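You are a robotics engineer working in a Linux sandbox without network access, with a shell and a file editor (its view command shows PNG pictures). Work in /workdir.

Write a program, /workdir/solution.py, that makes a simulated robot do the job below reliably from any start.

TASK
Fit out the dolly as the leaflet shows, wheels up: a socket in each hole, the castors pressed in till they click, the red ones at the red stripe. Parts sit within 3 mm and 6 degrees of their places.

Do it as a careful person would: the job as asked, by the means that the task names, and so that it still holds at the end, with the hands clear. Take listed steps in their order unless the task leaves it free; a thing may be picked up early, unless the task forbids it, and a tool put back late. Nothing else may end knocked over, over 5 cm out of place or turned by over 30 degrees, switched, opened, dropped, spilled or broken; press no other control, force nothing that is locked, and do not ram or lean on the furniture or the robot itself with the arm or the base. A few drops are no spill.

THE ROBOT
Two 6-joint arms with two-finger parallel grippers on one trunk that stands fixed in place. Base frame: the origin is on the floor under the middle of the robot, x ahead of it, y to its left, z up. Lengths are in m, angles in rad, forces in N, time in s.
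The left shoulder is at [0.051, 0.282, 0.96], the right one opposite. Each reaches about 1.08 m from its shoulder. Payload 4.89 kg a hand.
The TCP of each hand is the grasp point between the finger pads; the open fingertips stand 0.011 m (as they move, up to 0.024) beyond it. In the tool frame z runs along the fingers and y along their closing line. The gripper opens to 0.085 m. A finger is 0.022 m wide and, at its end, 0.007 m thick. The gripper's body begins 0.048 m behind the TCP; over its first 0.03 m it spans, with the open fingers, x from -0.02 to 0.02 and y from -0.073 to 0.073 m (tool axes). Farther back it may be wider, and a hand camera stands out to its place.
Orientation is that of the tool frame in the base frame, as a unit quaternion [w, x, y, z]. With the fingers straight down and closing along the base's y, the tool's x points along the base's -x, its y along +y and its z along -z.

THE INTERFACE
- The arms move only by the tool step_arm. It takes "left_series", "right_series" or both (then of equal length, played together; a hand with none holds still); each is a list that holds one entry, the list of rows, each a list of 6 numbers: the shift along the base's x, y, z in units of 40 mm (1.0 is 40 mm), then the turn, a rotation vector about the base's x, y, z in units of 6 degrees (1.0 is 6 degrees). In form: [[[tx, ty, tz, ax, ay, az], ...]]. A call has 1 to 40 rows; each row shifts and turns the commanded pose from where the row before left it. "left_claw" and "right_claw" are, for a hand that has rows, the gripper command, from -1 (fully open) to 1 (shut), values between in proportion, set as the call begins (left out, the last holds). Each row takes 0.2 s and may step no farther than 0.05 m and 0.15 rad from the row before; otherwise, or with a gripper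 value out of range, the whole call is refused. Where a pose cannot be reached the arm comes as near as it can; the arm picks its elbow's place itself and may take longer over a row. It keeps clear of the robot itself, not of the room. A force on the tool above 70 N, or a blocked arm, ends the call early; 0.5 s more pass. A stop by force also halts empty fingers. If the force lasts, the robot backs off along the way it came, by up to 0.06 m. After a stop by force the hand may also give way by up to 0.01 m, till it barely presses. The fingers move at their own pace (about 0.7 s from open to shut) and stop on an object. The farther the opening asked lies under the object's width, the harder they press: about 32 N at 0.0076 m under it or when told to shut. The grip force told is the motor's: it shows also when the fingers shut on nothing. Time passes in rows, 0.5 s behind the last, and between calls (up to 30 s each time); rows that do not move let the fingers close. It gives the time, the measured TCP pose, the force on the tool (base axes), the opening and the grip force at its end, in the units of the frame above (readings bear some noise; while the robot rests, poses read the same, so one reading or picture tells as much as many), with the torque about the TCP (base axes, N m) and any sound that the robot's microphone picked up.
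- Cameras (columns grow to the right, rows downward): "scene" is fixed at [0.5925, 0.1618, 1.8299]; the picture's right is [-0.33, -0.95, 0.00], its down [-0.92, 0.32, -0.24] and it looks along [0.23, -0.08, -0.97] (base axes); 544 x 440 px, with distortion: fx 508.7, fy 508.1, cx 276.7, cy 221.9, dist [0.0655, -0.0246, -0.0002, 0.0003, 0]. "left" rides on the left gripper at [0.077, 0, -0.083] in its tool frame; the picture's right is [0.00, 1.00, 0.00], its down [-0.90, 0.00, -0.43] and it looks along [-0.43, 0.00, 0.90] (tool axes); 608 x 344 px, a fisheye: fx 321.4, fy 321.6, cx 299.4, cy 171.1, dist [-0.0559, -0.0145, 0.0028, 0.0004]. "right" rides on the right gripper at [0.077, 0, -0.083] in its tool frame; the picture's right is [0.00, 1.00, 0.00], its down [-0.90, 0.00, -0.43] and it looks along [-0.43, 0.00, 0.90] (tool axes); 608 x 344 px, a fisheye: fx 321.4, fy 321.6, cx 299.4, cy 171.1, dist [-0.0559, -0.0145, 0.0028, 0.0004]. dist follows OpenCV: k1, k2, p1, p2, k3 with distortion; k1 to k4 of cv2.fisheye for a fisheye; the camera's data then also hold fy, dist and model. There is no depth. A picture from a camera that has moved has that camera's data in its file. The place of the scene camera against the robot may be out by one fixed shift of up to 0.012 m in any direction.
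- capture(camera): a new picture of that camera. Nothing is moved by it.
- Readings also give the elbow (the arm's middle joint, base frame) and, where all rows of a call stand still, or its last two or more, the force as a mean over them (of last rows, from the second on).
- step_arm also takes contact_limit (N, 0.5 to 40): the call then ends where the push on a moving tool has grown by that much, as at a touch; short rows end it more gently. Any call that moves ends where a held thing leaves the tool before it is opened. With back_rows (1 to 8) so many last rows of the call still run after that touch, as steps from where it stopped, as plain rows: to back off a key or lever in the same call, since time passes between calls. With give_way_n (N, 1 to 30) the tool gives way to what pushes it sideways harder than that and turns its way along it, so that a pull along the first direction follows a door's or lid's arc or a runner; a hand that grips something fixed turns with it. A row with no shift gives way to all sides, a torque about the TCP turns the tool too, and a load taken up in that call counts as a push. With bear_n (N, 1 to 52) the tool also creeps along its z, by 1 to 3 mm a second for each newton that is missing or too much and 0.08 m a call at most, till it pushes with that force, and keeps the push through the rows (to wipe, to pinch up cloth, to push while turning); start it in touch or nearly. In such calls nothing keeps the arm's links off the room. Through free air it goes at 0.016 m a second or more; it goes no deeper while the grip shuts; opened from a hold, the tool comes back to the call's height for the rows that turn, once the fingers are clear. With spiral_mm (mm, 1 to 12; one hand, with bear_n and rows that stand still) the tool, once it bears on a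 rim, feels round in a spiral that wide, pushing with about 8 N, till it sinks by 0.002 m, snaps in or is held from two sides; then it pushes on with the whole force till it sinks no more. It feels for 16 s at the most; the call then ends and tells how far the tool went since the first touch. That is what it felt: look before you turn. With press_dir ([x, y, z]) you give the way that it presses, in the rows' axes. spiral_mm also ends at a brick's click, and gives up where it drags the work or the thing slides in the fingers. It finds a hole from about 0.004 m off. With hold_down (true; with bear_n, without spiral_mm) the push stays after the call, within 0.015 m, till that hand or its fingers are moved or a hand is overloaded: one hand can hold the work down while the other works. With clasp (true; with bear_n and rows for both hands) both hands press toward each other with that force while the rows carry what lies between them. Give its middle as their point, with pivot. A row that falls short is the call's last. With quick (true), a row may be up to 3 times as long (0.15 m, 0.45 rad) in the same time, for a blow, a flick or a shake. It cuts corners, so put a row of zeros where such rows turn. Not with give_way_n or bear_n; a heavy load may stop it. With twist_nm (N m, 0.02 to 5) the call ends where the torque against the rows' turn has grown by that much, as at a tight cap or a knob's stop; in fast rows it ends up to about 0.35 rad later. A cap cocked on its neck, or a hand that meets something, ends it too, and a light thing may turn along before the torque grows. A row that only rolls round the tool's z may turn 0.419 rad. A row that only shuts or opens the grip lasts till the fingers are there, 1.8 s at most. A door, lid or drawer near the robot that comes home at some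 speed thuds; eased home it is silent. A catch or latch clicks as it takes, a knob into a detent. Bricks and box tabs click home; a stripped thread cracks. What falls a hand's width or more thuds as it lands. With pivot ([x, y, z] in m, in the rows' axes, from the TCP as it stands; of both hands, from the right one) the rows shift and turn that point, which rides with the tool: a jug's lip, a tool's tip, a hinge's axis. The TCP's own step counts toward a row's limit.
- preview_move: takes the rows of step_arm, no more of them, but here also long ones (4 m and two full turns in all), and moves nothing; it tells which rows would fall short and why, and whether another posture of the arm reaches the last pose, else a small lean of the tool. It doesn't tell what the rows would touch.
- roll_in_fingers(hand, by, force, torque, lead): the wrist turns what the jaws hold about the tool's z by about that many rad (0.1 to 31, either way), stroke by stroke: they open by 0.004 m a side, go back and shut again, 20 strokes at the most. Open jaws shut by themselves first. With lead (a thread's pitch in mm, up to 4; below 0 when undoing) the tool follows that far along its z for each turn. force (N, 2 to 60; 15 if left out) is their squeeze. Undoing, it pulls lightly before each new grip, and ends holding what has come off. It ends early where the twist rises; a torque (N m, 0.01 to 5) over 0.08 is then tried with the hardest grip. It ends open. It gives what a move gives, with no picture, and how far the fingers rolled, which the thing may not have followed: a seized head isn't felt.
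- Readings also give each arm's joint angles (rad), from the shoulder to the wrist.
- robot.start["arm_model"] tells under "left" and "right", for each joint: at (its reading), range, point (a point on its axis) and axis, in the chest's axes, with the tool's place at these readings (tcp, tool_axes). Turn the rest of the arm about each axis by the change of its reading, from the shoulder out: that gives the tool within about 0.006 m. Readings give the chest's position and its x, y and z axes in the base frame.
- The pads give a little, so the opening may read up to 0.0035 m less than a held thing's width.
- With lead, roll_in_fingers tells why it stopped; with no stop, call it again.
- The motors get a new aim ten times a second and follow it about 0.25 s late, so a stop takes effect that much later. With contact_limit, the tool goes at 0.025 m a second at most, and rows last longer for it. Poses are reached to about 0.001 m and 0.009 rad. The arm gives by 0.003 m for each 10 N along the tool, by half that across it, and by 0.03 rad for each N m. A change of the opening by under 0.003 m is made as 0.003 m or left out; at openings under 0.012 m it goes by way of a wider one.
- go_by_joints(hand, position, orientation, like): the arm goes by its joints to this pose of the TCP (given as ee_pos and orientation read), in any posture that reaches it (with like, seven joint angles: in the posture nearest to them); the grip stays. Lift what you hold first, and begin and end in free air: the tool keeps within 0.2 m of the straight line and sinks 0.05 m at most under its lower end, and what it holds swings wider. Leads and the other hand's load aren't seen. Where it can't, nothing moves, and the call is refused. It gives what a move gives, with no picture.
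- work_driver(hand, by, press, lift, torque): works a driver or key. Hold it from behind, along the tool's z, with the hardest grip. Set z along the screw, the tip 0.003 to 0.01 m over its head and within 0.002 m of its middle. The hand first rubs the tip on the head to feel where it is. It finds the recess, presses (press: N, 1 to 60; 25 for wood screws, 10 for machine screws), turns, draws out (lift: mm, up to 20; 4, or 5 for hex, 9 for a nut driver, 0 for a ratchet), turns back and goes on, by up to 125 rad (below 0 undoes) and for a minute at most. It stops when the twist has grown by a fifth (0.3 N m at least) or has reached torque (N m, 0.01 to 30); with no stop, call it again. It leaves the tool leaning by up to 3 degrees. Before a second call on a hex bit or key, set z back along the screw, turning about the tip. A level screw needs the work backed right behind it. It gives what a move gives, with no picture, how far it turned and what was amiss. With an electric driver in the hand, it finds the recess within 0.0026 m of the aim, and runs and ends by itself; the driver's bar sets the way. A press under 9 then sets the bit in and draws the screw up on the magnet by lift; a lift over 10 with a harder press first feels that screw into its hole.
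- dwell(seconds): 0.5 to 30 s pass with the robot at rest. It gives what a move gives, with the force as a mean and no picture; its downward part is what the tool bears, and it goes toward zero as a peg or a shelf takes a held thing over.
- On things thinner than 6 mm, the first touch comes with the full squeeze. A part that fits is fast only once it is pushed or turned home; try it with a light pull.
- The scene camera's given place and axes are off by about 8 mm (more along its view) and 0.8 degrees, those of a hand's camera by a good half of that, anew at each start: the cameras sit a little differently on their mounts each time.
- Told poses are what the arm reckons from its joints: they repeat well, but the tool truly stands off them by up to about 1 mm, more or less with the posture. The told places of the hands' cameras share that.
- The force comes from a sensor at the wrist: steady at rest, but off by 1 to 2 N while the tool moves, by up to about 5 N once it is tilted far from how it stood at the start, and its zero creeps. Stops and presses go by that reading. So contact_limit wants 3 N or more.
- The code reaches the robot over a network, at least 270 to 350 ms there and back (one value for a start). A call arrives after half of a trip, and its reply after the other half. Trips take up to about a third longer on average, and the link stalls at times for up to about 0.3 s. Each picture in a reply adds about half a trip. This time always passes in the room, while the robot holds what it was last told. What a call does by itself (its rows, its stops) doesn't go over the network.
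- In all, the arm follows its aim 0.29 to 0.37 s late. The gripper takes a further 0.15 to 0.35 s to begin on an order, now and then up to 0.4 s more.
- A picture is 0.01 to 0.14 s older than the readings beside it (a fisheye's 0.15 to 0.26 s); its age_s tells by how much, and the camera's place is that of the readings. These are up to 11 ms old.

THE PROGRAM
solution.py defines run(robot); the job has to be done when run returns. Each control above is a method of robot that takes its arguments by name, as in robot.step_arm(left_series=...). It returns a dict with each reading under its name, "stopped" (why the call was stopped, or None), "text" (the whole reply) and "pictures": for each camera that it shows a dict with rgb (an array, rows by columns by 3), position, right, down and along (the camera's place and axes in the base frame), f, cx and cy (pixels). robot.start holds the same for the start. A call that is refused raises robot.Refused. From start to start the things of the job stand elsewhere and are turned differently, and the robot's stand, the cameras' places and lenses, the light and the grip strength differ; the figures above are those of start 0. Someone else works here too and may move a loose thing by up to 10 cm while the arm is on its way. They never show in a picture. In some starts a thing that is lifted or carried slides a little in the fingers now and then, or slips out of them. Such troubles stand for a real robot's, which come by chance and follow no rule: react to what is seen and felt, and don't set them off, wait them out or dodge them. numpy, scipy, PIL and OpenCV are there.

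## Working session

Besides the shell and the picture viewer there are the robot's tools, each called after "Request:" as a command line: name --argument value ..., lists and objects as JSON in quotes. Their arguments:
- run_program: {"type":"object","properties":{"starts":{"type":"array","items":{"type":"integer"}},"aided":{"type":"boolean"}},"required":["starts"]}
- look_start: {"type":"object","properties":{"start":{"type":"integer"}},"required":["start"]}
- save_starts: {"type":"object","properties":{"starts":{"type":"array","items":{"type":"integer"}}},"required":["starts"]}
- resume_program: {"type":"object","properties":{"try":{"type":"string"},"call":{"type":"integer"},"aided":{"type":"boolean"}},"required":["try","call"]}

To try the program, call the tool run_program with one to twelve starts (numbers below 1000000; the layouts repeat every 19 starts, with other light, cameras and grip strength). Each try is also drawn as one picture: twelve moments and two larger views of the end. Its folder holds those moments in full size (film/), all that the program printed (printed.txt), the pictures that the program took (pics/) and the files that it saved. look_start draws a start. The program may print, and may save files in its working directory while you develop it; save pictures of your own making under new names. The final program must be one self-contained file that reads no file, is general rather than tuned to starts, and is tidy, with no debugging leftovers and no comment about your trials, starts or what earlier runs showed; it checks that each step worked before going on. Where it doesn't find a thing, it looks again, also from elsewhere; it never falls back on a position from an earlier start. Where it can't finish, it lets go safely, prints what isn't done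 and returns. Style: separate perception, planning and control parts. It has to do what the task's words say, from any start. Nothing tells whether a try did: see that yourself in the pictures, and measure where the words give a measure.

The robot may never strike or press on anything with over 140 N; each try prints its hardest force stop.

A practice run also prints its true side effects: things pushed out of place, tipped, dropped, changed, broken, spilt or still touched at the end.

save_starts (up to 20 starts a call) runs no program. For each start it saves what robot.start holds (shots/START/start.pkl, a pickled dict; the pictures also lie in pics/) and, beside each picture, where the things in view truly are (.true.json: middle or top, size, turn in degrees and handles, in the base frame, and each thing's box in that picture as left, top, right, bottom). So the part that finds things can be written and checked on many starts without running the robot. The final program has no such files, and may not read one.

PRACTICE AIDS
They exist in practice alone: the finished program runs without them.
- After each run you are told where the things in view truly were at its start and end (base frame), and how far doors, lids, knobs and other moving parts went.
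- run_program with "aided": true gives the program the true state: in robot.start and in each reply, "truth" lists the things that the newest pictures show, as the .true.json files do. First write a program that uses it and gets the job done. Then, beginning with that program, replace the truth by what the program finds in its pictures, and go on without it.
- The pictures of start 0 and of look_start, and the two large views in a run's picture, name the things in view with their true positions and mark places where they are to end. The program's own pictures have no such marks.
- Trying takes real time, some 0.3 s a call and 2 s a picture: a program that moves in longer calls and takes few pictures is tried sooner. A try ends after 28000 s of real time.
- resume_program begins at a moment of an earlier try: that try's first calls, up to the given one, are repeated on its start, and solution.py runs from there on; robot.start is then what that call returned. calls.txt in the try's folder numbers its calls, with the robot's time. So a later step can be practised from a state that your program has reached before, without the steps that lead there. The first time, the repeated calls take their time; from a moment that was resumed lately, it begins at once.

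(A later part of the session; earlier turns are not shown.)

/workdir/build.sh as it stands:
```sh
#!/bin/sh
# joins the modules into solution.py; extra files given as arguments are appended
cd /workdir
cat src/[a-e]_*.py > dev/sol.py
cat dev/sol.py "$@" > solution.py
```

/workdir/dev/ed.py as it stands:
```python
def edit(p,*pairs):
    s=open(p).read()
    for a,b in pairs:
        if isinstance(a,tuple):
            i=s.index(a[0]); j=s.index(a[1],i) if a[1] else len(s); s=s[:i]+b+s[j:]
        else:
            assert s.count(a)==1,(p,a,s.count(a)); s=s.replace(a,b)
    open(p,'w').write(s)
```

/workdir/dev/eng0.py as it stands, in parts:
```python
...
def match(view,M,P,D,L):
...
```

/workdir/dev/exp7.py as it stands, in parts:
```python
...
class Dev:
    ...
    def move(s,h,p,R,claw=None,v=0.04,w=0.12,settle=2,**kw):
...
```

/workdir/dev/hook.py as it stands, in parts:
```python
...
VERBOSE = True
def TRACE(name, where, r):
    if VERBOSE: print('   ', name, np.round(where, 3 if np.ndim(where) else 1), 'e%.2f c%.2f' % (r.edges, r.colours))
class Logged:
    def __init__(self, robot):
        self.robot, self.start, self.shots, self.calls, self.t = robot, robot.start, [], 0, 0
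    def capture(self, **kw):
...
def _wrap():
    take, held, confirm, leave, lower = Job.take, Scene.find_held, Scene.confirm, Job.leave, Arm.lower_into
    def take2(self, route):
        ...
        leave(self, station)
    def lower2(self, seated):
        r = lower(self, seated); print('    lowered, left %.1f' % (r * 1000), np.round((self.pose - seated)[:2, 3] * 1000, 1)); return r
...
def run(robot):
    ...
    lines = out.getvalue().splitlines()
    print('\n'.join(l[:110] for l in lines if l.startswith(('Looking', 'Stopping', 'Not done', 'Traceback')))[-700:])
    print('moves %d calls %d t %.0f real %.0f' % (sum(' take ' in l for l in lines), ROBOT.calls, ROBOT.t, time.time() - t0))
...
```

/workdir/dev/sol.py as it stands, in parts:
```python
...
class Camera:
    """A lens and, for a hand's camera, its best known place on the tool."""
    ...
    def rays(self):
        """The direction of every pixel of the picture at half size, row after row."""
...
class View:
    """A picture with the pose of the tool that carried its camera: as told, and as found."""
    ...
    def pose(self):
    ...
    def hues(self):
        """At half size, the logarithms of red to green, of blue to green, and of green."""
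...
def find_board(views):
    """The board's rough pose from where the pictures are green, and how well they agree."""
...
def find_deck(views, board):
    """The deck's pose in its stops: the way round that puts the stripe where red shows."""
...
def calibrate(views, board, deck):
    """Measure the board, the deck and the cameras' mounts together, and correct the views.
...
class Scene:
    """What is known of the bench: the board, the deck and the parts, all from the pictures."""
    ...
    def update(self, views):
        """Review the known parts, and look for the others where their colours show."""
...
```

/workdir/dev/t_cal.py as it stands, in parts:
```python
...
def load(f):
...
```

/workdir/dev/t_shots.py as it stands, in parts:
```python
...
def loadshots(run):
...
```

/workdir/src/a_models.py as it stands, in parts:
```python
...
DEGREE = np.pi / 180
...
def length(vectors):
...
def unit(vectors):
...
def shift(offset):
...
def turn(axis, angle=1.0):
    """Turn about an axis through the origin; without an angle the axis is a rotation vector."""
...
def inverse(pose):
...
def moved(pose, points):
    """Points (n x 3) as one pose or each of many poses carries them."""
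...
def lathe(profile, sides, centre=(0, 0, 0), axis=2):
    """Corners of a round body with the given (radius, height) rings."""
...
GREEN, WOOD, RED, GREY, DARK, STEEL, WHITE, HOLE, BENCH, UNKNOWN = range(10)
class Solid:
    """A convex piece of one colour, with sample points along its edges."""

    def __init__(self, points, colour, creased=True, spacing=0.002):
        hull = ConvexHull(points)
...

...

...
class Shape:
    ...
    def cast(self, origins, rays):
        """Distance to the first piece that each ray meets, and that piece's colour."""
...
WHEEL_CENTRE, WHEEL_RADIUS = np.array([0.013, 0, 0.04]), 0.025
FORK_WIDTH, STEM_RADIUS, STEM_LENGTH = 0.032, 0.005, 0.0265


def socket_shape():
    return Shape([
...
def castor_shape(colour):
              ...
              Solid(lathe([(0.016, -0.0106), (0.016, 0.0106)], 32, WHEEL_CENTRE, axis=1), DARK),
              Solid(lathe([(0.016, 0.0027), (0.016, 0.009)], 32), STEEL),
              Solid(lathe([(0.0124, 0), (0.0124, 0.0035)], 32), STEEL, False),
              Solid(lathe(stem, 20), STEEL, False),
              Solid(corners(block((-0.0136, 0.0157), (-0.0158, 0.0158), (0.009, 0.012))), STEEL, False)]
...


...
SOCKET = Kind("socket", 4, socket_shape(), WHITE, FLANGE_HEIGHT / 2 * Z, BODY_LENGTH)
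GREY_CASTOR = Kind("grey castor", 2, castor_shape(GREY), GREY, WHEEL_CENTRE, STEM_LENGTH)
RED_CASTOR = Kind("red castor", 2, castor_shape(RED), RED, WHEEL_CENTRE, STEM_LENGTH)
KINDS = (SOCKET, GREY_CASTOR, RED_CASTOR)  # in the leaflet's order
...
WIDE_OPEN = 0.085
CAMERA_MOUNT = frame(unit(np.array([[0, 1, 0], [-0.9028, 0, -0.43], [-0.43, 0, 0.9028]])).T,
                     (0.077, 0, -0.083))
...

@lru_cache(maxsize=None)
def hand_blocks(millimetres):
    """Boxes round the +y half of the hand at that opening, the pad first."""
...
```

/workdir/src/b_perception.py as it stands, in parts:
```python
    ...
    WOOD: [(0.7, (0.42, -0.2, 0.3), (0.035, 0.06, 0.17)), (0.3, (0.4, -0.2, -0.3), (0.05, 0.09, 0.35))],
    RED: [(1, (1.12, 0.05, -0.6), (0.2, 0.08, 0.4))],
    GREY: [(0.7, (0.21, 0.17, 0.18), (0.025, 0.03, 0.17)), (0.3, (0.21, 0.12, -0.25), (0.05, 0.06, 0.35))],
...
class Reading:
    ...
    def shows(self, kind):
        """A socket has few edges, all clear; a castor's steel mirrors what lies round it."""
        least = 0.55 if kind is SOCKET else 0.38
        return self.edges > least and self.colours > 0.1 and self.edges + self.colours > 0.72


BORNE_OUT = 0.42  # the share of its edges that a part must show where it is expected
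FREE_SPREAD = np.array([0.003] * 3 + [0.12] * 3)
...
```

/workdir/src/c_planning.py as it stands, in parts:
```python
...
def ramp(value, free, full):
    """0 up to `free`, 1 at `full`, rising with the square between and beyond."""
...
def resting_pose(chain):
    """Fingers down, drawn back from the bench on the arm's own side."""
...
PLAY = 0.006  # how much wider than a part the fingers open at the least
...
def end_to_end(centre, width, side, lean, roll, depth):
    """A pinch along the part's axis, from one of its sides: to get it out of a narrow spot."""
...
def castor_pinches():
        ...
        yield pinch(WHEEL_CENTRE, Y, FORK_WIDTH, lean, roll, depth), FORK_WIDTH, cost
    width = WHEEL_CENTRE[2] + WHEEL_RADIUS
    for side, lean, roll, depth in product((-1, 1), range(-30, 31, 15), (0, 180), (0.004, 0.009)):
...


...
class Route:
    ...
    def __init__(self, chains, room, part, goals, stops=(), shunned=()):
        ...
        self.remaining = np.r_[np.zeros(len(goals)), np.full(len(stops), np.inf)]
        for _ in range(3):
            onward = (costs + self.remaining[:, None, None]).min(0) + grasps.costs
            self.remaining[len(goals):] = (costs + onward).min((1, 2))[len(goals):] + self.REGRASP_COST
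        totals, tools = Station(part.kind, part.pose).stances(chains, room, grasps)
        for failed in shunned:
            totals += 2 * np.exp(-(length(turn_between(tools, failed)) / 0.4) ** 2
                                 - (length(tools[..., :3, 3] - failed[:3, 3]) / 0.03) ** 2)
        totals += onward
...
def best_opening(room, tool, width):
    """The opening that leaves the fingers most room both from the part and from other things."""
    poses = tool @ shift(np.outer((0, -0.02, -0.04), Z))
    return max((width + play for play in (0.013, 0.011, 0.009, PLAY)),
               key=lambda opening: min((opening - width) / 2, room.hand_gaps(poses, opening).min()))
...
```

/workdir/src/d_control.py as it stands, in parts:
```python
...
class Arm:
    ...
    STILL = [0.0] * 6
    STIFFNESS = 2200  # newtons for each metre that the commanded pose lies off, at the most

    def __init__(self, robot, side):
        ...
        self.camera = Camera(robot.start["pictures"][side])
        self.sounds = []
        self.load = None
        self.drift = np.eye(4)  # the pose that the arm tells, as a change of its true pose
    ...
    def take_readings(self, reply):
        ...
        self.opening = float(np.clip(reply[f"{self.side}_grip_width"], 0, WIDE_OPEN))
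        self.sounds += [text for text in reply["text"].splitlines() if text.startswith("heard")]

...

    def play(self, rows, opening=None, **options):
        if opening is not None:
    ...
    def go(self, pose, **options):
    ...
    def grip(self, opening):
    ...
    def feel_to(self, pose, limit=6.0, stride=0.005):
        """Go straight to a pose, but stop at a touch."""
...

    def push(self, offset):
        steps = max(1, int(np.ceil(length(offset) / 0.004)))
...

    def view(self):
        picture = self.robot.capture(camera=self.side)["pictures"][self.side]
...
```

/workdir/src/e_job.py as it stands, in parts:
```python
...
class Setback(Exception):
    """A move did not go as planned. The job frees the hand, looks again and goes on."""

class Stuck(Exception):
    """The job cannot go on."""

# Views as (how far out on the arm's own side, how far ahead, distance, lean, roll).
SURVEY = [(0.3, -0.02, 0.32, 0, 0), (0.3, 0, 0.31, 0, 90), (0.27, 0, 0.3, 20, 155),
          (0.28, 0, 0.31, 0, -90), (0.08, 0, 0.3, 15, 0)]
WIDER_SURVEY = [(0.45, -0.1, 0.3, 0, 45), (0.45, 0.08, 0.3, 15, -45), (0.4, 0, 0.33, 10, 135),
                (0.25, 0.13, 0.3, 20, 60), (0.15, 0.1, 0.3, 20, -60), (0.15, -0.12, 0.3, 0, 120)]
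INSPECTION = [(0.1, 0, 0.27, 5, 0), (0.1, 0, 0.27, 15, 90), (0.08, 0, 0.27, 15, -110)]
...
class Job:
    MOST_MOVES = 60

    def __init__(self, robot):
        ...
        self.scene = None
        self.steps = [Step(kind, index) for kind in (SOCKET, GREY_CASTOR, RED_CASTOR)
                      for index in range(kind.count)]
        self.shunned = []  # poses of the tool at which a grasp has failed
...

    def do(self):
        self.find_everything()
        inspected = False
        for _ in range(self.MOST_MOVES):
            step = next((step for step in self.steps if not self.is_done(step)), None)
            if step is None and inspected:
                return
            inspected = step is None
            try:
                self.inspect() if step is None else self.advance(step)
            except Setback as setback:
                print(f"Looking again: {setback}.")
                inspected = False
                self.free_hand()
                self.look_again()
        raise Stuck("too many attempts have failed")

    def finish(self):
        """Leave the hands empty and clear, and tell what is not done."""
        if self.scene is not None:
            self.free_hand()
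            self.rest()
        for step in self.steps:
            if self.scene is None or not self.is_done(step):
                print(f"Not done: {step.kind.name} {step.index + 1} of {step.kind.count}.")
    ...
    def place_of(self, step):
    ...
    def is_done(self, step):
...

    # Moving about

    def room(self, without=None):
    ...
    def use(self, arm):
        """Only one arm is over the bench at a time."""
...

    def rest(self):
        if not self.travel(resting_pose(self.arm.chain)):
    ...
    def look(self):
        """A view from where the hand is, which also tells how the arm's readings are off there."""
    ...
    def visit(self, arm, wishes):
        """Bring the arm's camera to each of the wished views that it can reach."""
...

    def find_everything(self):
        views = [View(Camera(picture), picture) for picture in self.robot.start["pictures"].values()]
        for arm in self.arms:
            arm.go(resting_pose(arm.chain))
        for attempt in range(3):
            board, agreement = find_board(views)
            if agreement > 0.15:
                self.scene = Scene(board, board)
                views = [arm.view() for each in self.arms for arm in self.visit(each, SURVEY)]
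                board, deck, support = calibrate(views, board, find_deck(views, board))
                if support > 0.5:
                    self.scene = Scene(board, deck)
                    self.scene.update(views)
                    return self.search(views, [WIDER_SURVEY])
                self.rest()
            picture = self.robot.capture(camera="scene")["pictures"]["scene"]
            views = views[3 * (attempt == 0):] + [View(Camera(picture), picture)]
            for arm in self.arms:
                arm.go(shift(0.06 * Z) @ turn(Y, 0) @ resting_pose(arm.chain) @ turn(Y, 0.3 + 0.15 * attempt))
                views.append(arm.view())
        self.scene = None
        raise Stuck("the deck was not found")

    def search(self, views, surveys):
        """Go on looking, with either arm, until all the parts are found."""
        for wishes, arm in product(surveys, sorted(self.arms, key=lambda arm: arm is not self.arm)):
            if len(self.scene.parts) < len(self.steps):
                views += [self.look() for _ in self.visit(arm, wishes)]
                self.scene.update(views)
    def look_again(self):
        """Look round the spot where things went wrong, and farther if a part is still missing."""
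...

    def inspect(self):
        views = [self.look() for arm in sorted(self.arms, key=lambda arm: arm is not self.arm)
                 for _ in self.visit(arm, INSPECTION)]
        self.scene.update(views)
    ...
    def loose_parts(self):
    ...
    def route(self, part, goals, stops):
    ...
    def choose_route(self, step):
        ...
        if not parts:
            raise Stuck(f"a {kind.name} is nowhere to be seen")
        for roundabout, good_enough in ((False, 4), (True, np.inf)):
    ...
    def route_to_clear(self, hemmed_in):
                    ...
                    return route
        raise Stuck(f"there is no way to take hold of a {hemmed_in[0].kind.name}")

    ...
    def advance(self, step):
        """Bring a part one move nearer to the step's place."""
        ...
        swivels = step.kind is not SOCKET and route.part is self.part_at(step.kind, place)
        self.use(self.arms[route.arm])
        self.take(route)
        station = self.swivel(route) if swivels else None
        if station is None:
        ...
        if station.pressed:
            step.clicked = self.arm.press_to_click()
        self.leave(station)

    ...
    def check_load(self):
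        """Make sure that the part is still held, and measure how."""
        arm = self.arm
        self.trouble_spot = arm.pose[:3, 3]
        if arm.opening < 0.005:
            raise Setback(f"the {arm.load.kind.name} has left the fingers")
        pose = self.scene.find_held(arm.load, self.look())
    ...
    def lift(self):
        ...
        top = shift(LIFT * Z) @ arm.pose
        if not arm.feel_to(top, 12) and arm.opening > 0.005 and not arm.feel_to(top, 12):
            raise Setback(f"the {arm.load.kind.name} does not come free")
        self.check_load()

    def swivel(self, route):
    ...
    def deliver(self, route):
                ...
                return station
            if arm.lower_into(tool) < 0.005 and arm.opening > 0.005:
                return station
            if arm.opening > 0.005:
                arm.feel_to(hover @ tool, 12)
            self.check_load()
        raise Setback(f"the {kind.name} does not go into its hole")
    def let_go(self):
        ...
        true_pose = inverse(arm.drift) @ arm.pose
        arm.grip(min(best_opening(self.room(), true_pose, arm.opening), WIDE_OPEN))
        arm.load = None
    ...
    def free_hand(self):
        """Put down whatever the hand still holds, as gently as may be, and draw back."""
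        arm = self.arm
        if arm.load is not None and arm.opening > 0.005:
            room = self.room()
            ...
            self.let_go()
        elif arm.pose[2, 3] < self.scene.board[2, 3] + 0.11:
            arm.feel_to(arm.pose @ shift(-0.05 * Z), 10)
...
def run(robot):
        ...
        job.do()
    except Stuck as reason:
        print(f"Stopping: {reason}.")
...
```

View /workdir/v/a.png

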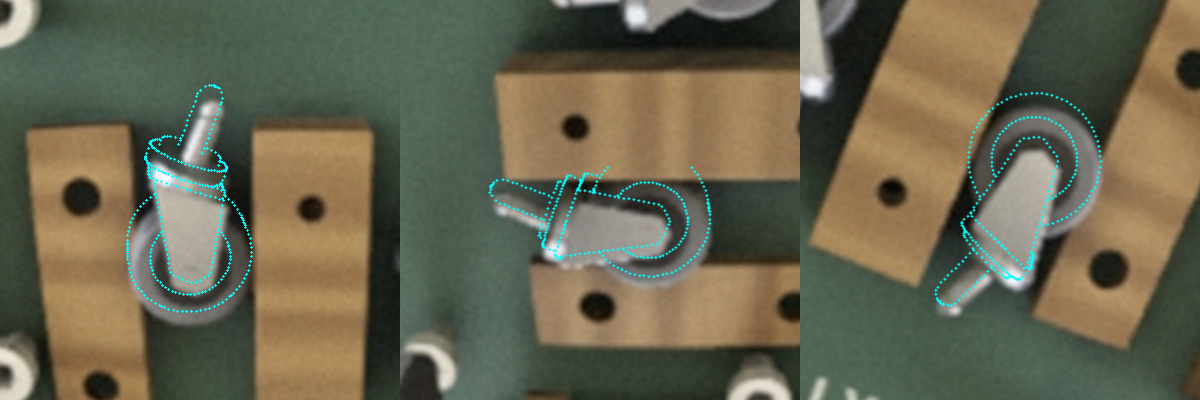

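```bash
cd /workdir; python - <<'EOF'
import sys; sys.path.insert(0,'dev')
from ed import edit
edit('src/a_models.py',
 ('''FORK_WIDTH, STEM_RADIUS, STEM_LENGTH = 0.032, 0.005, 0.0265
''','''FORK_WIDTH, STEM_RADIUS, STEM_LENGTH = 0.032, 0.005, 0.0265
CROWN = lathe([(0.016, 0.0027), (0.016, 0.009)], 32)
COLLAR = lathe([(0.0124, 0), (0.0124, 0.0035)], 32)
'''),
 ('''              Solid(lathe([(0.016, 0.0027), (0.016, 0.009)], 32), STEEL),
              Solid(lathe([(0.0124, 0), (0.0124, 0.0035)], 32), STEEL, False),
''','''              Solid(CROWN, STEEL),
              Solid(COLLAR, STEEL, False),
'''))
edit('src/c_planning.py',
 (('    width = WHEEL_CENTRE[2] + WHEEL_RADIUS','@lru_cache(maxsize=None)\ndef grasps_for'),'''    for (slant, aside), side, lean, roll, depth in product(
            ((0, 0.0065), (35, -0.003), (50, 0.005)), (-1, 1), range(-30, 31, 15), (0, 180), (0.004, 0.009)):
        axes = shift(WHEEL_CENTRE) @ turn(Y, slant * DEGREE)
        width = WHEEL_RADIUS - moved(inverse(axes), np.r_[CROWN, COLLAR])[:, 2].min()
        tool = axes @ end_to_end((aside, 0, WHEEL_RADIUS - width / 2), width, side, lean, roll, depth)
        yield tool, width, 0.7 + ramp(-depth, -0.009, 0)


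'''),
 ('''    return max((width + play for play in (0.013, 0.011, 0.009, PLAY)),''','''    return max((min(width + play, WIDE_OPEN) for play in (0.013, 0.011, 0.009, PLAY)),'''),
)
edit('src/d_control.py',
 (('    STIFFNESS = 2200','    def __init__'),'''    STIFFNESS = 3000  # newtons for each metre that the commanded pose lies off, roughly
    TRIES = [radius * turn(Z, 2 * np.pi * step * k / count)[:3, 0]
             for radius, count, step in ((0.0013, 5, 2), (0.0028, 7, 3)) for k in range(count)]

'''),
 ('''        self.sounds = []
''','''        self.sounds = []  # what was heard, with where the hand was then
'''),
 (('        self.sounds += [text','    def play'),'''        self.sounds += [(text, self.pose[:3, 3]) for text in reply["text"].splitlines()
                        if text.startswith("heard")]

    def heard(self, word):
        """Where the hand was at each such sound since this was last asked."""
        places = [place for text, place in self.sounds if word in text]
        self.sounds = [sound for sound in self.sounds if word not in sound[0]]
        return places

    @property
    def height(self):
        return self.pose[2, 3]

    @property
    def holds(self):
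        return self.load is not None and self.opening > 0.005

'''),
 (('    def push(self, offset):','    def view(self)'),'''    def push(self, *offsets):
        """Shift the commanded pose by each offset in turn, whatever is in the way."""
        rows = []
        for offset in offsets:
            steps = int(length(offset) / 0.004) + 1
            rows += [[*(offset / steps / self.ROW_SHIFT).tolist(), 0, 0, 0]] * steps + [self.STILL]
        return self.play(rows + [self.STILL] * 2)

    def way_out(self, rest):
        """The level shift that would ease a sideways push on the hand."""
        sideways = (self.force - rest) * (1, 1, 0)
        return unit(sideways) * min(length(sideways) / self.STIFFNESS, 0.002) * (length(sideways) > 1.3)

    def ease_off(self, rest):
        for _ in range(5):
            bearing = max(self.force[2] - rest[2] - 1, 0)
            if bearing < 2 and not self.way_out(rest).any():
                break
            self.push(self.way_out(rest) + bearing / self.STIFFNESS * Z)

    def lower_into(self, floor, inside):
        """Lower the load into a hole, down to the hand's height `floor`. True if it got below `inside`.

        On a slope the hand yields sideways; on a rim or a ledge it tries spots round about.
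        """
        rest, centre, tries = self.force, self.pose[:3, 3], iter(self.TRIES)
        for _ in range(20):
            self.feel_to(shift((floor - 0.002 - self.height) * Z) @ self.pose, 4, 0.0025)
            if self.height < floor + 0.003 or not self.holds:
                break
            self.push(-0.003 * Z)
            if self.way_out(rest).any():
                self.push(self.way_out(rest) + 0.002 * Z)
            elif self.force[2] - rest[2] > 2.5:
                aside = None if self.height < inside else next(tries, None)
                if aside is None:
                    break
                self.push(0.005 * Z, (centre + aside - self.pose[:3, 3]) * (1, 1, 0))
        self.ease_off(rest)
        return self.holds and self.height < inside

    def press_to_click(self, floor):
        """Press the load down, harder step by step. True if it clicks, or bears more than that takes."""
        rest, home = self.force, bool(self.heard("snap"))
        for _ in range(24):
            if home or self.height < floor - 0.012 or not self.push(self.way_out(rest) / 2 - 0.003 * Z):
                break
            home = bool(self.heard("snap")) or self.force[2] - rest[2] > 40
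        self.ease_off(rest)
        return home

'''),
)
edit('src/e_job.py',
 (('class Stuck','# Views as'),'''class Impasse(Exception):
    """With what is known of the bench, there is no next move."""


'''),
 ('''for kind in (SOCKET, GREY_CASTOR, RED_CASTOR)
                      for index in range(kind.count)]''','''for kind in KINDS for index in range(kind.count)]'''),
 ('    MOST_MOVES = 60\n','    MOST_MOVES, MOST_IMPASSES = 70, 3\n'),
 (('    def do(self):','    def finish(self)'),'''    def do(self):
        self.find_everything()
        inspected, impasses = False, 0
        for _ in range(self.MOST_MOVES):
            self.heed_pops()
            step = next((step for step in self.steps if not self.is_done(step)), None)
            if step is None and inspected:
                return
            inspected = step is None
            try:
                self.inspect() if step is None else self.advance(step)
            except Setback as setback:
                print(f"Looking again: {setback}.")
                self.free_hand()
                self.look_again()
            except Impasse as impasse:
                impasses += 1
                if impasses > self.MOST_IMPASSES:
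                    raise
                print(f"Searching the whole bench: {impasse}.")
                self.search_afresh()
        raise Impasse("too many attempts have failed")

'''),
 ('''    # Moving about
''','''    def heed_pops(self):
        """A pop tells that a castor near the hand has come out of its click."""
        for place, step in product([place for arm in self.arms for place in arm.heard("pop")], self.steps):
            step.clicked &= bool(length(self.place_of(step)[:3, 3] - place) > 0.12)

    # Moving about
'''),
 (('    def find_everything(self):','    def search(self'),'''    def find_everything(self):
        """Find the board from afar, measure it and the cameras from near by, and find the parts."""
        views = [View(Camera(picture), picture) for picture in self.robot.start["pictures"].values()]
        for nod in (0.3, 0.45, 0.6):
            for arm in self.arms:
                arm.go(resting_pose(arm.chain))
            board, agreement = find_board(views)
            if agreement > 0.15:
                self.scene = Scene(board, board)
                views = [arm.view() for each in self.arms for arm in self.visit(each, SURVEY)]
                board, deck, support = calibrate(views, board, find_deck(views, board))
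                if support > 0.5:
                    self.scene = Scene(board, deck)
                    self.scene.update(views)
                    return self.search(views, [WIDER_SURVEY])
                self.rest()
            self.scene, views = None, self.views_from_afar(nod)
        raise Impasse("the deck was not found")

    def views_from_afar(self, nod):
        """The fixed camera's view, and those of the raised hands, nodding toward the bench."""
        for arm in self.arms:
            arm.camera.mount = CAMERA_MOUNT
            arm.go(shift(0.06 * Z) @ resting_pose(arm.chain) @ turn(Y, -nod))
        picture = self.robot.capture(camera="scene")["pictures"]["scene"]
        return [View(Camera(picture), picture)] + [arm.view() for arm in self.arms]

'''),
 ('''    def inspect(self):''','''    def search_afresh(self):
        """Forget what is known of the loose parts, and find them anew."""
        views = [self.look() for arm in self.arms_in_turn() for _ in self.visit(arm, SURVEY + WIDER_SURVEY)]
        self.scene.parts = [part for part in self.scene.parts if part not in self.loose_parts()]
        self.shunned.clear()
        self.scene.update(views)

    def inspect(self):'''),
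 ('product(surveys, sorted(self.arms, key=lambda arm: arm is not self.arm))','product(surveys, self.arms_in_turn())'),
 ('''for arm in sorted(self.arms, key=lambda arm: arm is not self.arm)
                 for _ in self.visit(arm, INSPECTION)]''','''for arm in self.arms_in_turn() for _ in self.visit(arm, INSPECTION)]'''),
 ('''    def rest(self):''','''    def arms_in_turn(self):
        return sorted(self.arms, key=lambda arm: arm is not self.arm)

    def rest(self):'''),
 ('raise Stuck(f"a {kind','raise Impasse(f"a {kind'),('raise Stuck(f"there is','raise Impasse(f"there is'),('except Stuck as','except Impasse as'),
 ('''        self.use(self.arms[route.arm])
''','''        self.use(self.arms[route.arm])
        self.arm.heard("snap")
'''),
 ('''            step.clicked = self.arm.press_to_click()
''','''            seated = self.arm.drift @ station.pose @ inverse(self.arm.load.pose)
            step.clicked = self.arm.press_to_click(seated[2, 3])
'''),
 ('''        self.trouble_spot = arm.pose[:3, 3]
        if arm.opening < 0.005:''','''        self.trouble_spot = arm.pose[:3, 3]
        arm.grip(0)
        if not arm.holds:'''),
 ('''        if not arm.feel_to(top, 12) and arm.opening > 0.005 and not arm.feel_to(top, 12):
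            raise Setback(f"the {arm.load.kind.name} does not come free")
        self.check_load()
''','''        for _ in range(3):
            free = arm.feel_to(top, 12)
            self.check_load()
            if free:
                return
        raise Setback(f"the {arm.load.kind.name} does not come free")
'''),
 ('''            if arm.lower_into(tool) < 0.005 and arm.opening > 0.005:
                return station
            if arm.opening > 0.005:
                arm.feel_to(hover @ tool, 12)
''','''            inside = tool[2, 3] + station.pose[2, 3] - pose[2, 3] + kind.shank - 0.008
            if arm.lower_into(tool[2, 3], inside):
                return station
            arm.feel_to(shift((hover[2, 3] + tool[2, 3] - arm.height) * Z) @ arm.pose, 12)
'''),
 ('arm.grip(min(best_opening(self.room(), true_pose, arm.opening), WIDE_OPEN))','arm.grip(best_opening(self.room(), true_pose, arm.opening))'),
 ('        if arm.load is not None and arm.opening > 0.005:','        if arm.holds:'),
 ('elif arm.pose[2, 3] < self','elif arm.height < self'),
)
edit('dev/hook.py',
 (('def TRACE','class Logged'),'''def TRACE(name, where, r):
    if VERBOSE: print('   ', name, np.round(where, 3 if np.ndim(where) else 1), np.round(r, 2))
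'''),
 (('    def lower2','    Job.take, Scene'),'''    def lower2(self, floor, inside):
        p, c = self.pose, ROBOT.calls; r = lower(self, floor, inside); print('    lowered', r, 'calls %d left %.1f' % (ROBOT.calls - c, (self.height - floor) * 1000), np.round((self.pose - p)[:2, 3] * 1000, 1)); return r
'''),
 ('except Stuck as','except Impasse as'),("('Looking', ","('Looking', 'Searching', "),
)
EOF
./build.sh dev/hook.py; cd dev; python t_plan.py 68 61; python t_find.py 2>&1 | cut -c1-220
```

```text
socket 102 (array([0.01, 0.03, 0.03]), array([22, 76,  4]))
grey castor 658 (array([0.03, 0.05, 0.07, 0.07, 0.07]), array([ 90, 456,  32,  40,  40]))
red castor 438 (array([0.03, 0.05, 0.07, 0.07, 0.07]), array([ 78, 248,  32,  40,  40]))
4 27s sL c0.8 w28 l0>0 | sR c0.8 w28 l0>0 | gL c3.8 w50 l60>64* | gL c0.1 w50 l21>21 | gL c5.7 w65 l1>0~ | gL c1.8 w50 l29>59* | gL c0.0 w50 l14>15 | rR c4.9 w50 l1>0~ | rL c2.1 w50 l44>45* | rR c0.1 w50 l21>21 | rR c5.8 w72 l1>0~ | rR c1.8 w50 l29>59* | rR c0.0 w50 l0>0
11 22s sL c0.8 w28 l0>0 | sR c0.8 w28 l0>0 | gL c2.5 w50 l16>79# | gL c0.0 w50 l15>15 | gL c5.8 w72 l11>0~ | gL c1.8 w50 l29>59* | gL c0.0 w50 l0>0 | rR c0.0 w50 l23>15 | rR c5.7 w65 l0>0~ | rR c1.8 w50 l29>59* | rR c0.0 w50 l14>14
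Traceback (most recent call last):
  File "/workdir/dev/t_find.py", line 14, in <module>
    S=Scene(B,D); S.update(V); P=S.parts; print(s,'%.1fs'%(time.time()-t),' '.join(tr)); print('    ',' | '.join('%s %.1f %.0f %.0f'%(p.kind.name[0],*compare(p,T)) for p in P))
                  ~~~~~~~~^^^
  File "/workdir/dev/sol.py", line 953, in update
    TRACE(kind.name, spot(inverse(self.board), place), [reading.edges, reading.colours])
    ~~~~~^^^^^^^^^^^^^^^^^^^^^^^^^^^^^^^^^^^^^^^^^^^^^^^^^^^^^^^^^^^^^^^^^^^^^^^^^^^^^^^
  File "/workdir/dev/t_find.py", line 13, in <lambda>
    sol.TRACE=lambda n,pl,r: tr.append('%s%.2f/%.2f'%(n[0],r.edges,r.colours)+('' if r.edges>0.42 else str(pl.round(2))))
                                                           ^^^^^^^
AttributeError: 'list' object has no attribute 'edges'
```

```bash
cd /workdir/dev; sed -i "s/r.edges,r.colours)+('' if r.edges>0.42/r[0],r[1])+('' if r[0]>0.42/" t_find.py; python t_find.py 2>&1 | cut -c1-200; python - <<'EOF'
from t_held import *
rows=[]
for s in loadshots('012'):
    if s['kind'] is RED_CASTOR and s['call'] not in (318,353,355,357) and s['after'] is not None or s['call']==277:
        v=s['view']; b=inverse(s['before'])@v.pose; r,c=RED_CASTOR.shape.cast(b[:3,3],v.camera.rays@b[:3,:3].T)
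        m=(np.isfinite(r)&(c==RED)).reshape(v.hues.shape[:2]); H=(v.hues-v.camera.mat_hue)[m]; H=H[H[:,0]>0.5]
        if len(H): print(s['call'],len(H),np.percentile(H,[10,50,90],axis=0).T.round(2).tolist())
EOF
```

```text
57 12.8s r0.66/0.58 r0.65/0.52 g0.46/0.69 g0.63/0.80 s0.64/0.81 s0.66/0.84 s0.66/0.79 s0.70/0.78
     r 0.8 -0 -1 | r 0.2 0 0 | g 1.2 -0 0 | g 1.1 -0 -0 | s 1.2 0 0 | s 1.1 0 0 | s 1.0 0 0 | s 1.1 0 0
58 8.1s r0.65/0.52 r0.63/0.58 g0.72/0.85 g0.72/0.76 s0.58/0.83 s0.64/0.84 s0.71/0.74 s0.75/0.87
     r 0.7 0 -1 | r 0.9 -0 0 | g 1.0 0 0 | g 0.8 1 0 | s 1.0 0 0 | s 0.6 0 0 | s 1.1 0 0 | s 0.8 0 0
59 12.7s r0.73/0.64 r0.71/0.54 g0.67/0.85 g0.58/0.65 s0.71/0.81 s0.73/0.81 s0.80/0.74 s0.77/0.77
     r 0.9 0 -1 | r 0.5 -0 -1 | g 0.7 0 -0 | g 0.9 -1 0 | s 1.2 0 0 | s 0.8 0 0 | s 1.0 0 0 | s 0.8 0 0
61 8.2s r0.78/0.61 r0.70/0.56 g0.66/0.80 g0.72/0.79 s0.78/0.80 s0.78/0.77 s0.72/0.75 s0.76/0.72
     r 0.5 -0 -0 | r 0.5 -0 -0 | g 1.0 0 1 | g 1.3 0 -0 | s 0.7 0 0 | s 0.9 0 0 | s 0.9 0 0 | s 0.9 0 0
63 8.1s r0.72/0.52 r0.72/0.56 g0.68/0.82 g0.73/0.85 s0.75/0.81 s0.64/0.77 s0.72/0.74 s0.72/0.75
     r 1.0 -0 0 | r 0.5 -0 0 | g 1.4 -0 -1 | g 1.0 1 1 | s 0.8 0 0 | s 0.8 0 0 | s 0.7 0 0 | s 0.7 0 0
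65 15.4s r0.54/0.39 r0.67/0.61 g0.67/0.84 g0.53/0.68 s0.55/0.83 s0.71/0.86 s0.66/0.81 s0.71/0.76
     r 1.1 1 -1 | r 1.1 0 -0 | g 0.9 1 1 | g 0.4 -1 0 | s 1.2 0 0 | s 0.9 0 0 | s 1.1 0 0 | s 1.1 0 0
68 10.1s r0.57/0.29 r0.72/0.62 g0.70/0.86 g0.69/0.82 s0.62/0.82 s0.69/0.84 s0.65/0.85 s0.69/0.69
     r 0.4 -1 -1 | r 0.5 0 -1 | g 0.5 -0 0 | g 0.1 -0 -0 | s 0.5 0 0 | s 1.1 0 0 | s 0.7 0 0 | s 0.8 0 0
69 11.1s r0.64/0.58 r0.67/0.57 g0.70/0.85 g0.48/0.68 s0.66/0.85 s0.72/0.89 s0.72/0.75 s0.72/0.81
     r 0.8 -1 -1 | r 1.5 -0 -1 | g 1.0 1 -1 | g 1.3 -1 0 | s 0.7 0 0 | s 0.3 0 0 | s 0.5 0 0 | s 1.2 0 0
71 10.6s r0.75/0.57 r0.65/0.57 g0.56/0.72 g0.64/0.83 s0.70/0.83 s0.71/0.83 s0.74/0.72 s0.73/0.71
     r 1.2 1 -1 | r 0.8 -0 -0 | g 0.5 -1 -0 | g 0.9 0 0 | s 0.5 0 0 | s 0.5 0 0 | s 0.6 0 0 | s 0.6 0 0
72 7.4s r0.67/0.51 r0.67/0.59 g0.62/0.62 g0.70/0.78 s0.75/0.88 s0.81/0.83 s0.71/0.70 s0.74/0.85
     r 1.1 0 0 | r 0.2 1 -0 | g 0.2 -0 0 | g 0.9 1 1 | s 0.7 0 0 | s 0.5 0 0 | s 0.8 0 0 | s 0.5 0 0
73 15.2s r0.65/0.31 r0.75/0.56 g0.44/0.72 g0.61/0.85 s0.58/0.81 s0.59/0.82 s0.78/0.76 s0.68/0.63
     r 0.8 1 -1 | r 1.0 -1 -0 | g 1.0 0 0 | g 1.4 1 -1 | s 1.1 0 0 | s 0.8 0 0 | s 1.0 0 0 | s 0.7 0 0
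270 815 [[0.96, 1.28, 1.34], [-0.02, 0.04, 0.09], [-1.02, -0.63, -0.44]]
275 1493 [[0.88, 1.21, 1.37], [-0.04, 0.05, 0.13], [-1.54, -0.84, -0.56]]
277 1492 [[0.91, 1.23, 1.43], [-0.06, 0.09, 0.18], [-1.86, -1.18, -0.46]]
290 937 [[1.04, 1.3, 1.36], [-0.18, 0.02, 0.06], [-1.27, -0.74, -0.54]]
295 1732 [[0.87, 1.17, 1.31], [-0.25, 0.02, 0.08], [-1.22, -0.86, -0.53]]
297 1715 [[0.85, 1.37, 1.46], [-0.16, -0.04, 0.05], [-2.15, -1.67, -0.72]]
308 911 [[1.0, 1.34, 1.45], [-0.1, 0.0, 0.06], [-1.17, -0.91, -0.36]]
310 949 [[0.98, 1.33, 1.4], [-0.04, 0.02, 0.08], [-1.62, -0.82, -0.57]]
315 1866 [[1.01, 1.3, 1.4], [-0.04, 0.03, 0.09], [-1.86, -0.97, -0.55]]
341 925 [[0.87, 1.25, 1.36], [-0.01, 0.04, 0.09], [-1.19, -0.87, -0.66]]
346 1719 [[0.8, 1.23, 1.36], [-0.02, 0.04, 0.09], [-1.51, -1.1, -0.77]]
348 1711 [[0.85, 1.34, 1.43], [-0.1, -0.0, 0.07], [-2.14, -1.64, -0.7]]
433 932 [[0.94, 1.25, 1.33], [0.04, 0.08, 0.13], [-0.72, -0.49, -0.27]]
438 1723 [[0.89, 1.24, 1.34], [0.02, 0.07, 0.13], [-1.26, -0.88, -0.43]]
440 1672 [[0.95, 1.32, 1.43], [-0.07, 0.05, 0.13], [-2.11, -1.38, -0.74]]
447 680 [[0.7, 1.26, 1.39], [0.03, 0.08, 0.14], [-1.03, -0.68, -0.16]]
```

```bash
cd /workdir; python - <<'EOF'
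import sys; sys.path.insert(0,'dev')
from ed import edit
edit('src/b_perception.py',
 ('''    RED: [(1, (1.12, 0.05, -0.6), (0.2, 0.08, 0.4))],''','''    RED: [(0.7, (1.17, 0.05, -0.65), (0.2, 0.08, 0.4)), (0.3, (1.2, 0.03, -1.6), (0.22, 0.1, 0.4))],'''),
 (('        least = 0.55 if kind','BORNE_OUT = '),'''        edges, together = (0.5, 1.1) if kind is SOCKET else (0.38, 0.72)
        return self.edges > edges and self.colours > 0.1 and self.edges + self.colours > together


'''))
EOF
./build.sh dev/hook.py
```

```text
(no output)
```

Request:
run_program --starts '[9,30,39,53]' --aided true

```text
start 9: the program ran to its end; ended at 721 s after 266 calls; force stops 0; side effects: none; picture: runs/014_start9/film.png
truly, at the start (base frame, m): castor socket middle [0.845, 0.215, 0.767], turned -90.0 degrees; castor socket middle [0.656, 0.165, 0.767], turned 171.0 degrees; castor socket middle [0.908, -0.298, 0.767], turned 101.0 degrees; castor socket middle [0.762, -0.274, 0.767], turned 53.0 degrees; grey castor middle [0.845, 0.299, 0.801], turned -90.0 degrees; grey castor middle [0.755, 0.299, 0.801], turned -90.0 degrees; red braked castor middle [0.897, -0.354, 0.767], turned 58.0 degrees; red braked castor middle [0.766, -0.398, 0.767], turned 16.0 degrees; dolly deck middle [0.805, 0.0, 0.766], turned -90.0 degrees; green work board middle [0.805, 0.0, 0.761], turned -90.0 degrees
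truly, at the end (base frame, m): castor socket middle [0.871, 0.107, 0.774], turned -133.0 degrees; castor socket middle [0.739, 0.108, 0.774], turned 45.0 degrees; castor socket middle [0.871, -0.109, 0.774], turned 40.0 degrees; castor socket middle [0.739, -0.108, 0.774], turned 143.0 degrees; grey castor middle [0.739, 0.097, 0.809], turned -91.0 degrees; grey castor middle [0.871, 0.096, 0.809], turned -90.0 degrees; red braked castor middle [0.739, -0.125, 0.809], turned -90.0 degrees; red braked castor middle [0.871, -0.126, 0.809], turned -89.0 degrees
Looking again: the grey castor has left the fingers.
moves 12 calls 266 t 721 real 333

start 30: the program ran to its end; ended at 958 s after 347 calls; force stops 0; side effects: none; picture: runs/014_start30/film.png
truly, at the start (base frame, m): castor socket middle [0.829, 0.125, 0.767], turned 71.0 degrees; castor socket middle [0.673, 0.141, 0.767], turned 105.0 degrees; castor socket middle [0.845, -0.299, 0.767], turned -113.0 degrees; castor socket middle [0.757, -0.298, 0.767], turned 104.0 degrees; grey castor middle [0.792, 0.322, 0.768], turned 93.0 degrees; grey castor middle [0.762, 0.217, 0.768], turned 68.0 degrees; red braked castor middle [0.909, -0.38, 0.767], turned -26.0 degrees; red braked castor middle [0.742, -0.365, 0.798], turned 74.0 degrees
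truly, at the end (base frame, m): castor socket middle [0.871, 0.058, 0.774], turned 158.0 degrees; castor socket middle [0.739, 0.058, 0.774], turned -104.0 degrees; castor socket middle [0.871, -0.158, 0.774], turned -135.0 degrees; castor socket middle [0.739, -0.158, 0.774], turned 40.0 degrees; grey castor middle [0.871, 0.047, 0.809], turned -90.0 degrees; grey castor middle [0.739, 0.047, 0.809], turned -91.0 degrees; red braked castor middle [0.739, -0.175, 0.809], turned -89.0 degrees; red braked castor middle [0.871, -0.175, 0.809], turned -89.0 degrees
Looking again: the grey castor is not where it was.
Looking again: the red castor is not where it was.
moves 16 calls 347 t 958 real 428

start 39: the program ran to its end; ended at 1621 s after 500 calls; force stops 0; side effects: none; picture: runs/014_start39/film.png
truly, at the start (base frame, m): castor socket middle [0.945, 0.165, 0.767], turned -90.0 degrees; castor socket middle [0.765, 0.133, 0.767], turned -10.0 degrees; castor socket middle [0.87, -0.31, 0.767], turned -26.0 degrees; castor socket middle [0.806, -0.264, 0.767], turned 113.0 degrees; grey castor middle [0.873, 0.321, 0.768], turned 84.0 degrees; grey castor middle [0.783, 0.262, 0.768], turned 131.0 degrees; red braked castor middle [0.937, -0.41, 0.767], turned 45.0 degrees; red braked castor middle [0.812, -0.45, 0.767], turned -178.0 degrees
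truly, at the end (base frame, m): castor socket middle [0.971, 0.058, 0.774], turned -93.0 degrees; castor socket middle [0.839, 0.058, 0.774], turned 163.0 degrees; castor socket middle [0.839, -0.158, 0.774], turned 130.0 degrees; castor socket middle [0.97, -0.159, 0.774], turned 75.0 degrees; grey castor middle [0.839, 0.047, 0.809], turned -91.0 degrees; grey castor middle [0.971, 0.047, 0.809], turned -91.0 degrees; red braked castor middle [0.937, -0.41, 0.767], turned 45.0 degrees; red braked castor middle [0.966, -0.166, 0.806], turned -120.0 degrees
Looking again: the fingers did not shut on the socket as they should.
Looking again: the socket is not where it was.
Looking again: the socket cannot be put in as it is held.
Looking again: it does not show how the socket is held.
Looking again: the red castor is not where it was.
Looking again: the red castor does not show where it was left.
Searching the whole bench: a socket is nowhere to be seen.
Searching the whole bench: a socket is nowhere to be seen.
Searching the whole bench: a socket is nowhere to be seen.
Stopping: a socket is nowhere to be seen.
Not done: socket 2 of 4.
Not done: red castor 1 of 2.
Not done: red castor 2 of 2.
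moves 16 calls 500 t 1620 real 819

start 53: the program ran to its end; ended at 1536 s after 629 calls; force stops 0; side effects: none; picture: runs/014_start53/film.png
truly, at the start (base frame, m): castor socket middle [0.865, 0.179, 0.767], turned 39.0 degrees; castor socket middle [0.717, 0.205, 0.767], turned 20.0 degrees; castor socket middle [0.95, -0.173, 0.767], turned -179.0 degrees; castor socket middle [0.763, -0.185, 0.763], turned -179.0 degrees; grey castor middle [0.895, 0.299, 0.801], turned -90.0 degrees; grey castor middle [0.816, 0.373, 0.768], turned 115.0 degrees; red braked castor middle [0.969, -0.273, 0.767], turned 2.0 degrees; red braked castor middle [0.764, -0.246, 0.778], turned 4.0 degrees
truly, at the end (base frame, m): castor socket middle [0.921, 0.108, 0.774], turned 104.0 degrees; castor socket middle [0.789, 0.108, 0.774], turned 153.0 degrees; castor socket middle [0.789, -0.108, 0.774], turned -165.0 degrees; castor socket middle [0.922, -0.108, 0.774], turned 43.0 degrees; grey castor middle [0.921, 0.097, 0.809], turned -90.0 degrees; grey castor middle [0.79, 0.097, 0.809], turned -90.0 degrees; red braked castor middle [0.922, -0.125, 0.809], turned -90.0 degrees; red braked castor middle [0.79, -0.125, 0.809], turned -90.0 degrees
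Looking again: the fingers did not shut on the socket as they should.
Looking again: the red castor has left the fingers.
Looking again: the red castor is not where it was.
Looking again: the red castor does not go into its hole.
Looking again: the red castor is not where it was.
moves 19 calls 629 t 1536 real 726
```

```bash
cd /workdir; cat > dev/lg.sh <<'EOF'
#!/bin/sh
# compact log: lg.sh RUN [from-call] [lines]
sed -e 's/stopped in row [0-9]* ([a-z]* hand): //; s/the force on the tool changed by as *m*u*c*h*/touch/; s/ castor//; s/  */ /g; s/ | before err/ |/; s/ yaw / y/g; s/ tilt / t/g; s/ \[\]$//' /workdir/runs/$1*/log.txt | awk -v f=${2:-0} '{ if (match($0,/^#[0-9]+/)) c=substr($0,2,RLENGTH-1)+0; if (c>=f) print }' | head -${3:-1000} | cut -c1-130
EOF
chmod +x dev/lg.sh; dev/lg.sh 014_start39 | grep -v "still\|^ held" | head -75; echo ...; dev/lg.sh 014_start39 330 | head -70
```

```text
 red [ 0.364 -0.088 0.016] [0.64 0.48]
 red [0.356 0.048 0.024] [0.61 0.55]
 grey [-0.332 -0.104 0.016] [0.71 0.86]
 grey [-0.38 0. 0.008] [0.73 0.8 ]
 socket [-0.212 0.04 0.024] [0.73 0.79]
 socket [ 0.26 -0.032 0.024] [0.56 0.81]
 socket [ 0.212 -0.096 0.024] [0.6 0.81]
 socket [-0.18 -0.136 0.032] [0.74 0.86]
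#24 t85 take socket [-215. 40. 26.] left cost 1.5 w28 lean 30
 err [ 0. -0.4 -0.8] y0 t0/0 reg [-0.2 0. -0.4]
 err [ 0.1 -0.2 -0.5] y0 t0/0 | [-0.1 -0.3 -0.9] y0 t0/0
 err [ 0.3 0.2 -1.3] y0 t0/0 | [ 0.2 0.2 -1.3] y0 t0/0
 lowered True calls 1 left -2.0 [0.3 0.3]
 leave hole [-108. 66. 28.] lean 30 F [-1.7 0.2 -1.3]
 err [ 0.3 0.5 -0.9] y0 t0/0 reg [-0.1 0.2 -0.6]
#41 t129 take socket [259. -35. 26.] right cost 1.2 w28 lean 20
 err [-0.1 0.1 -0.6] y0 t0/0 reg [ 0.1 0.2 -0.2]
Looking again: the fingers did not shut on the socket as they should.
 socket [ 0.268 -0.104 0.016] [0.56 0.8 ]
#55 t169 take socket [214. -99. 27.] right cost 1.2 w28 lean 20
 err [-0.3 -0.6 0. ] y0 t0/0 reg [-0.1 0. -0.5]
 slid 1.0 [0.58 0.56 0.56 0.28 0.27 0.52]
 err [-0.6 -0.6 -0.2] y0 t1/1 | [-1.4 -0.4 -0. ] y0 t0/1
 err [-0. 0.4 -0.5] y0 t0/1 | [-0. 0.4 -0.4] y0 t0/1
 lowered True calls 1 left -2.3 [-0.3 0. ]
 leave hole [108. 66. 28.] lean 20 F [0.2 0. 0.9]
 err [-0.6 0. 0.8] y0 t1/0 reg [-0.1 0.3 -0.4]
#72 t216 take socket [-183. -140. 26.] left cost 0.9 w28 lean 0
 err [ 0.1 -0.3 -0.7] y0 t0/0 reg [-0.3 0.2 -0.2]
 err [ 0.1 -0.8 -1.1] y0 t1/0 | [ 0.2 -0.8 -1.1] y0 t0/0
 err [ 0.2 0.7 -0.6] y0 t0/0 | [-0. 0.8 -0.7] y0 t0/0
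 #85 l [0.8386 0.0578 0.8056] F [0.1, 0.3, 1.0] w 0.0281 touch
 lowered True calls 1 left -0.2 [0. 0.1]
 leave hole [-108. -66. 28.] lean 0 F [0.1 0.3 1. ]
 err [ 0. -0.5 -0.9] y0 t0/0 reg [ 0.3 -0.5 -0.1]
#89 t266 take socket [ 264. -110. 7.] right cost 7.2 w15 lean 67
 err [1.7 0.1 1.1] y0 t172/180 reg [-0.6 0.6 -0.6]
Looking again: the socket is not where it was.
 socket [ 0.268 -0.112 0.008] [0.57 0.87]
#99 t293 take socket [ 265. -110. 5.] right cost 7.3 w15 lean 59
 err [ 0.6 -0.1 -0.8] y0 t179/180 reg [-0.3 -0.3 -0.3]
 slid 1.2 [0.54 0.36 0.54 0.52 0.53 0.34]
 err [-0.2 -0.3 -1.2] y0 t179/178 | [ 0.6 0.2 -1.9] y0 t179/178
Looking again: the socket cannot be put in as it is held.
 #109 r [ 0.8694 -0.0592 0.8129] F [0.8, 0.4, 2.6] w 0.0159 touch
 socket [ 0.004 -0.024 0.032] [0.64 0.77]
#119 t355 take socket [ -1. -20. 32.] left cost 7.3 w15 lean 59
 err [ 0. 0.2 -1.2] y0 t179/180 reg [0.2 0.1 0. ]
 slid 10.9 [0.42 0.41 0.39 0.42 0.45 0.37]
 err [ 3.3 -3. -11.7] y0 t180/179 | [ 0.7 0.4 -1.8] y0 t179/179
 slid 0.2 [0.4 0.42 0.4 0.41 0.43 0.41]
Looking again: it does not show how the socket is held.
 #132 l [ 0.8846 -0.0131 0.804 ] F [0.8, 1.5, 1.1] w 0.0159 touch
 socket [-0.012 -0.024 0.048] [0.73 0.7 ]
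#142 t425 take socket [ -6. -22. 42.] right cost 1.8 w28 lean 41
 err [ 0.5 -0.6 -0.9] y0 t71/72 reg [ 0. 0. -0.6]
 err [-0.4 -0.7 -0.5] y0 t71/72 | [-1. -0.7 -0.7] y0 t71/72
 err [-0. -0.2 0.4] y0 t0/1 | [ 0.1 -0.3 0.2] y0 t0/1
 lowered True calls 1 left -1.7 [-0.2 0. ]
 leave hole [108. -66. 28.] lean 30 F [0.4 0.2 0.6]
 err [-0.1 -0.3 -1. ] y0 t0/0 reg [ 0.2 -0.1 -0.7]
#160 t483 take grey [-327. -108. 15.] left cost 4.5 w50 lean 1
 err [ 0.1 -0. -1.2] y0 t91/91 reg [ 0.3 -0.2 -0.1]
 err [-0. -0.3 -0.1] y0 t91/91 | [-0.1 -0. -0.7] y-0 t91/91
 err [ 0.3 0.6 -0.5] y-0 t0/0 | [ 0. 0.7 -0.4] y-0 t0/0
 #174 l [0.8438 0.2729 0.8219] F [-2.5, 1.6, -2.9] w 0.0497 touch
 lowered True calls 1 left -0.1 [0.2 0.2]
 leave hole [-310. -50. 30.] lean 90 F [-2.5 1.6 -2.9]
 err [ 0.3 -0.2 -0.3] y-0 t0/0 reg [-0.2 -0.4 -0.4]
#177 t535 take grey [-323. -50. 70.] left cost 2.6 w32 lean 45
 err [ 0.2 -0.2 -0.2] y-1 t0/0 reg [-0.4 -1.1 -0.2]
 err [-0.6 -0.1 -1. ] y-1 t1/0 | [-0.2 0.1 -1.3] y-1 t0/0
 slid 0.4 [0.46 0.37 0.46 0.41 0.49 0.39]
 err [-0.2 -0.1 -0.5] y-1 t0/0 | [-0.1 -0.3 -0.5] y-1 t0/0
 #190 l [0.9755 0.0491 0.834 ] F [-1.2, 1.2, 0.0] w 0.03 touch
...
```

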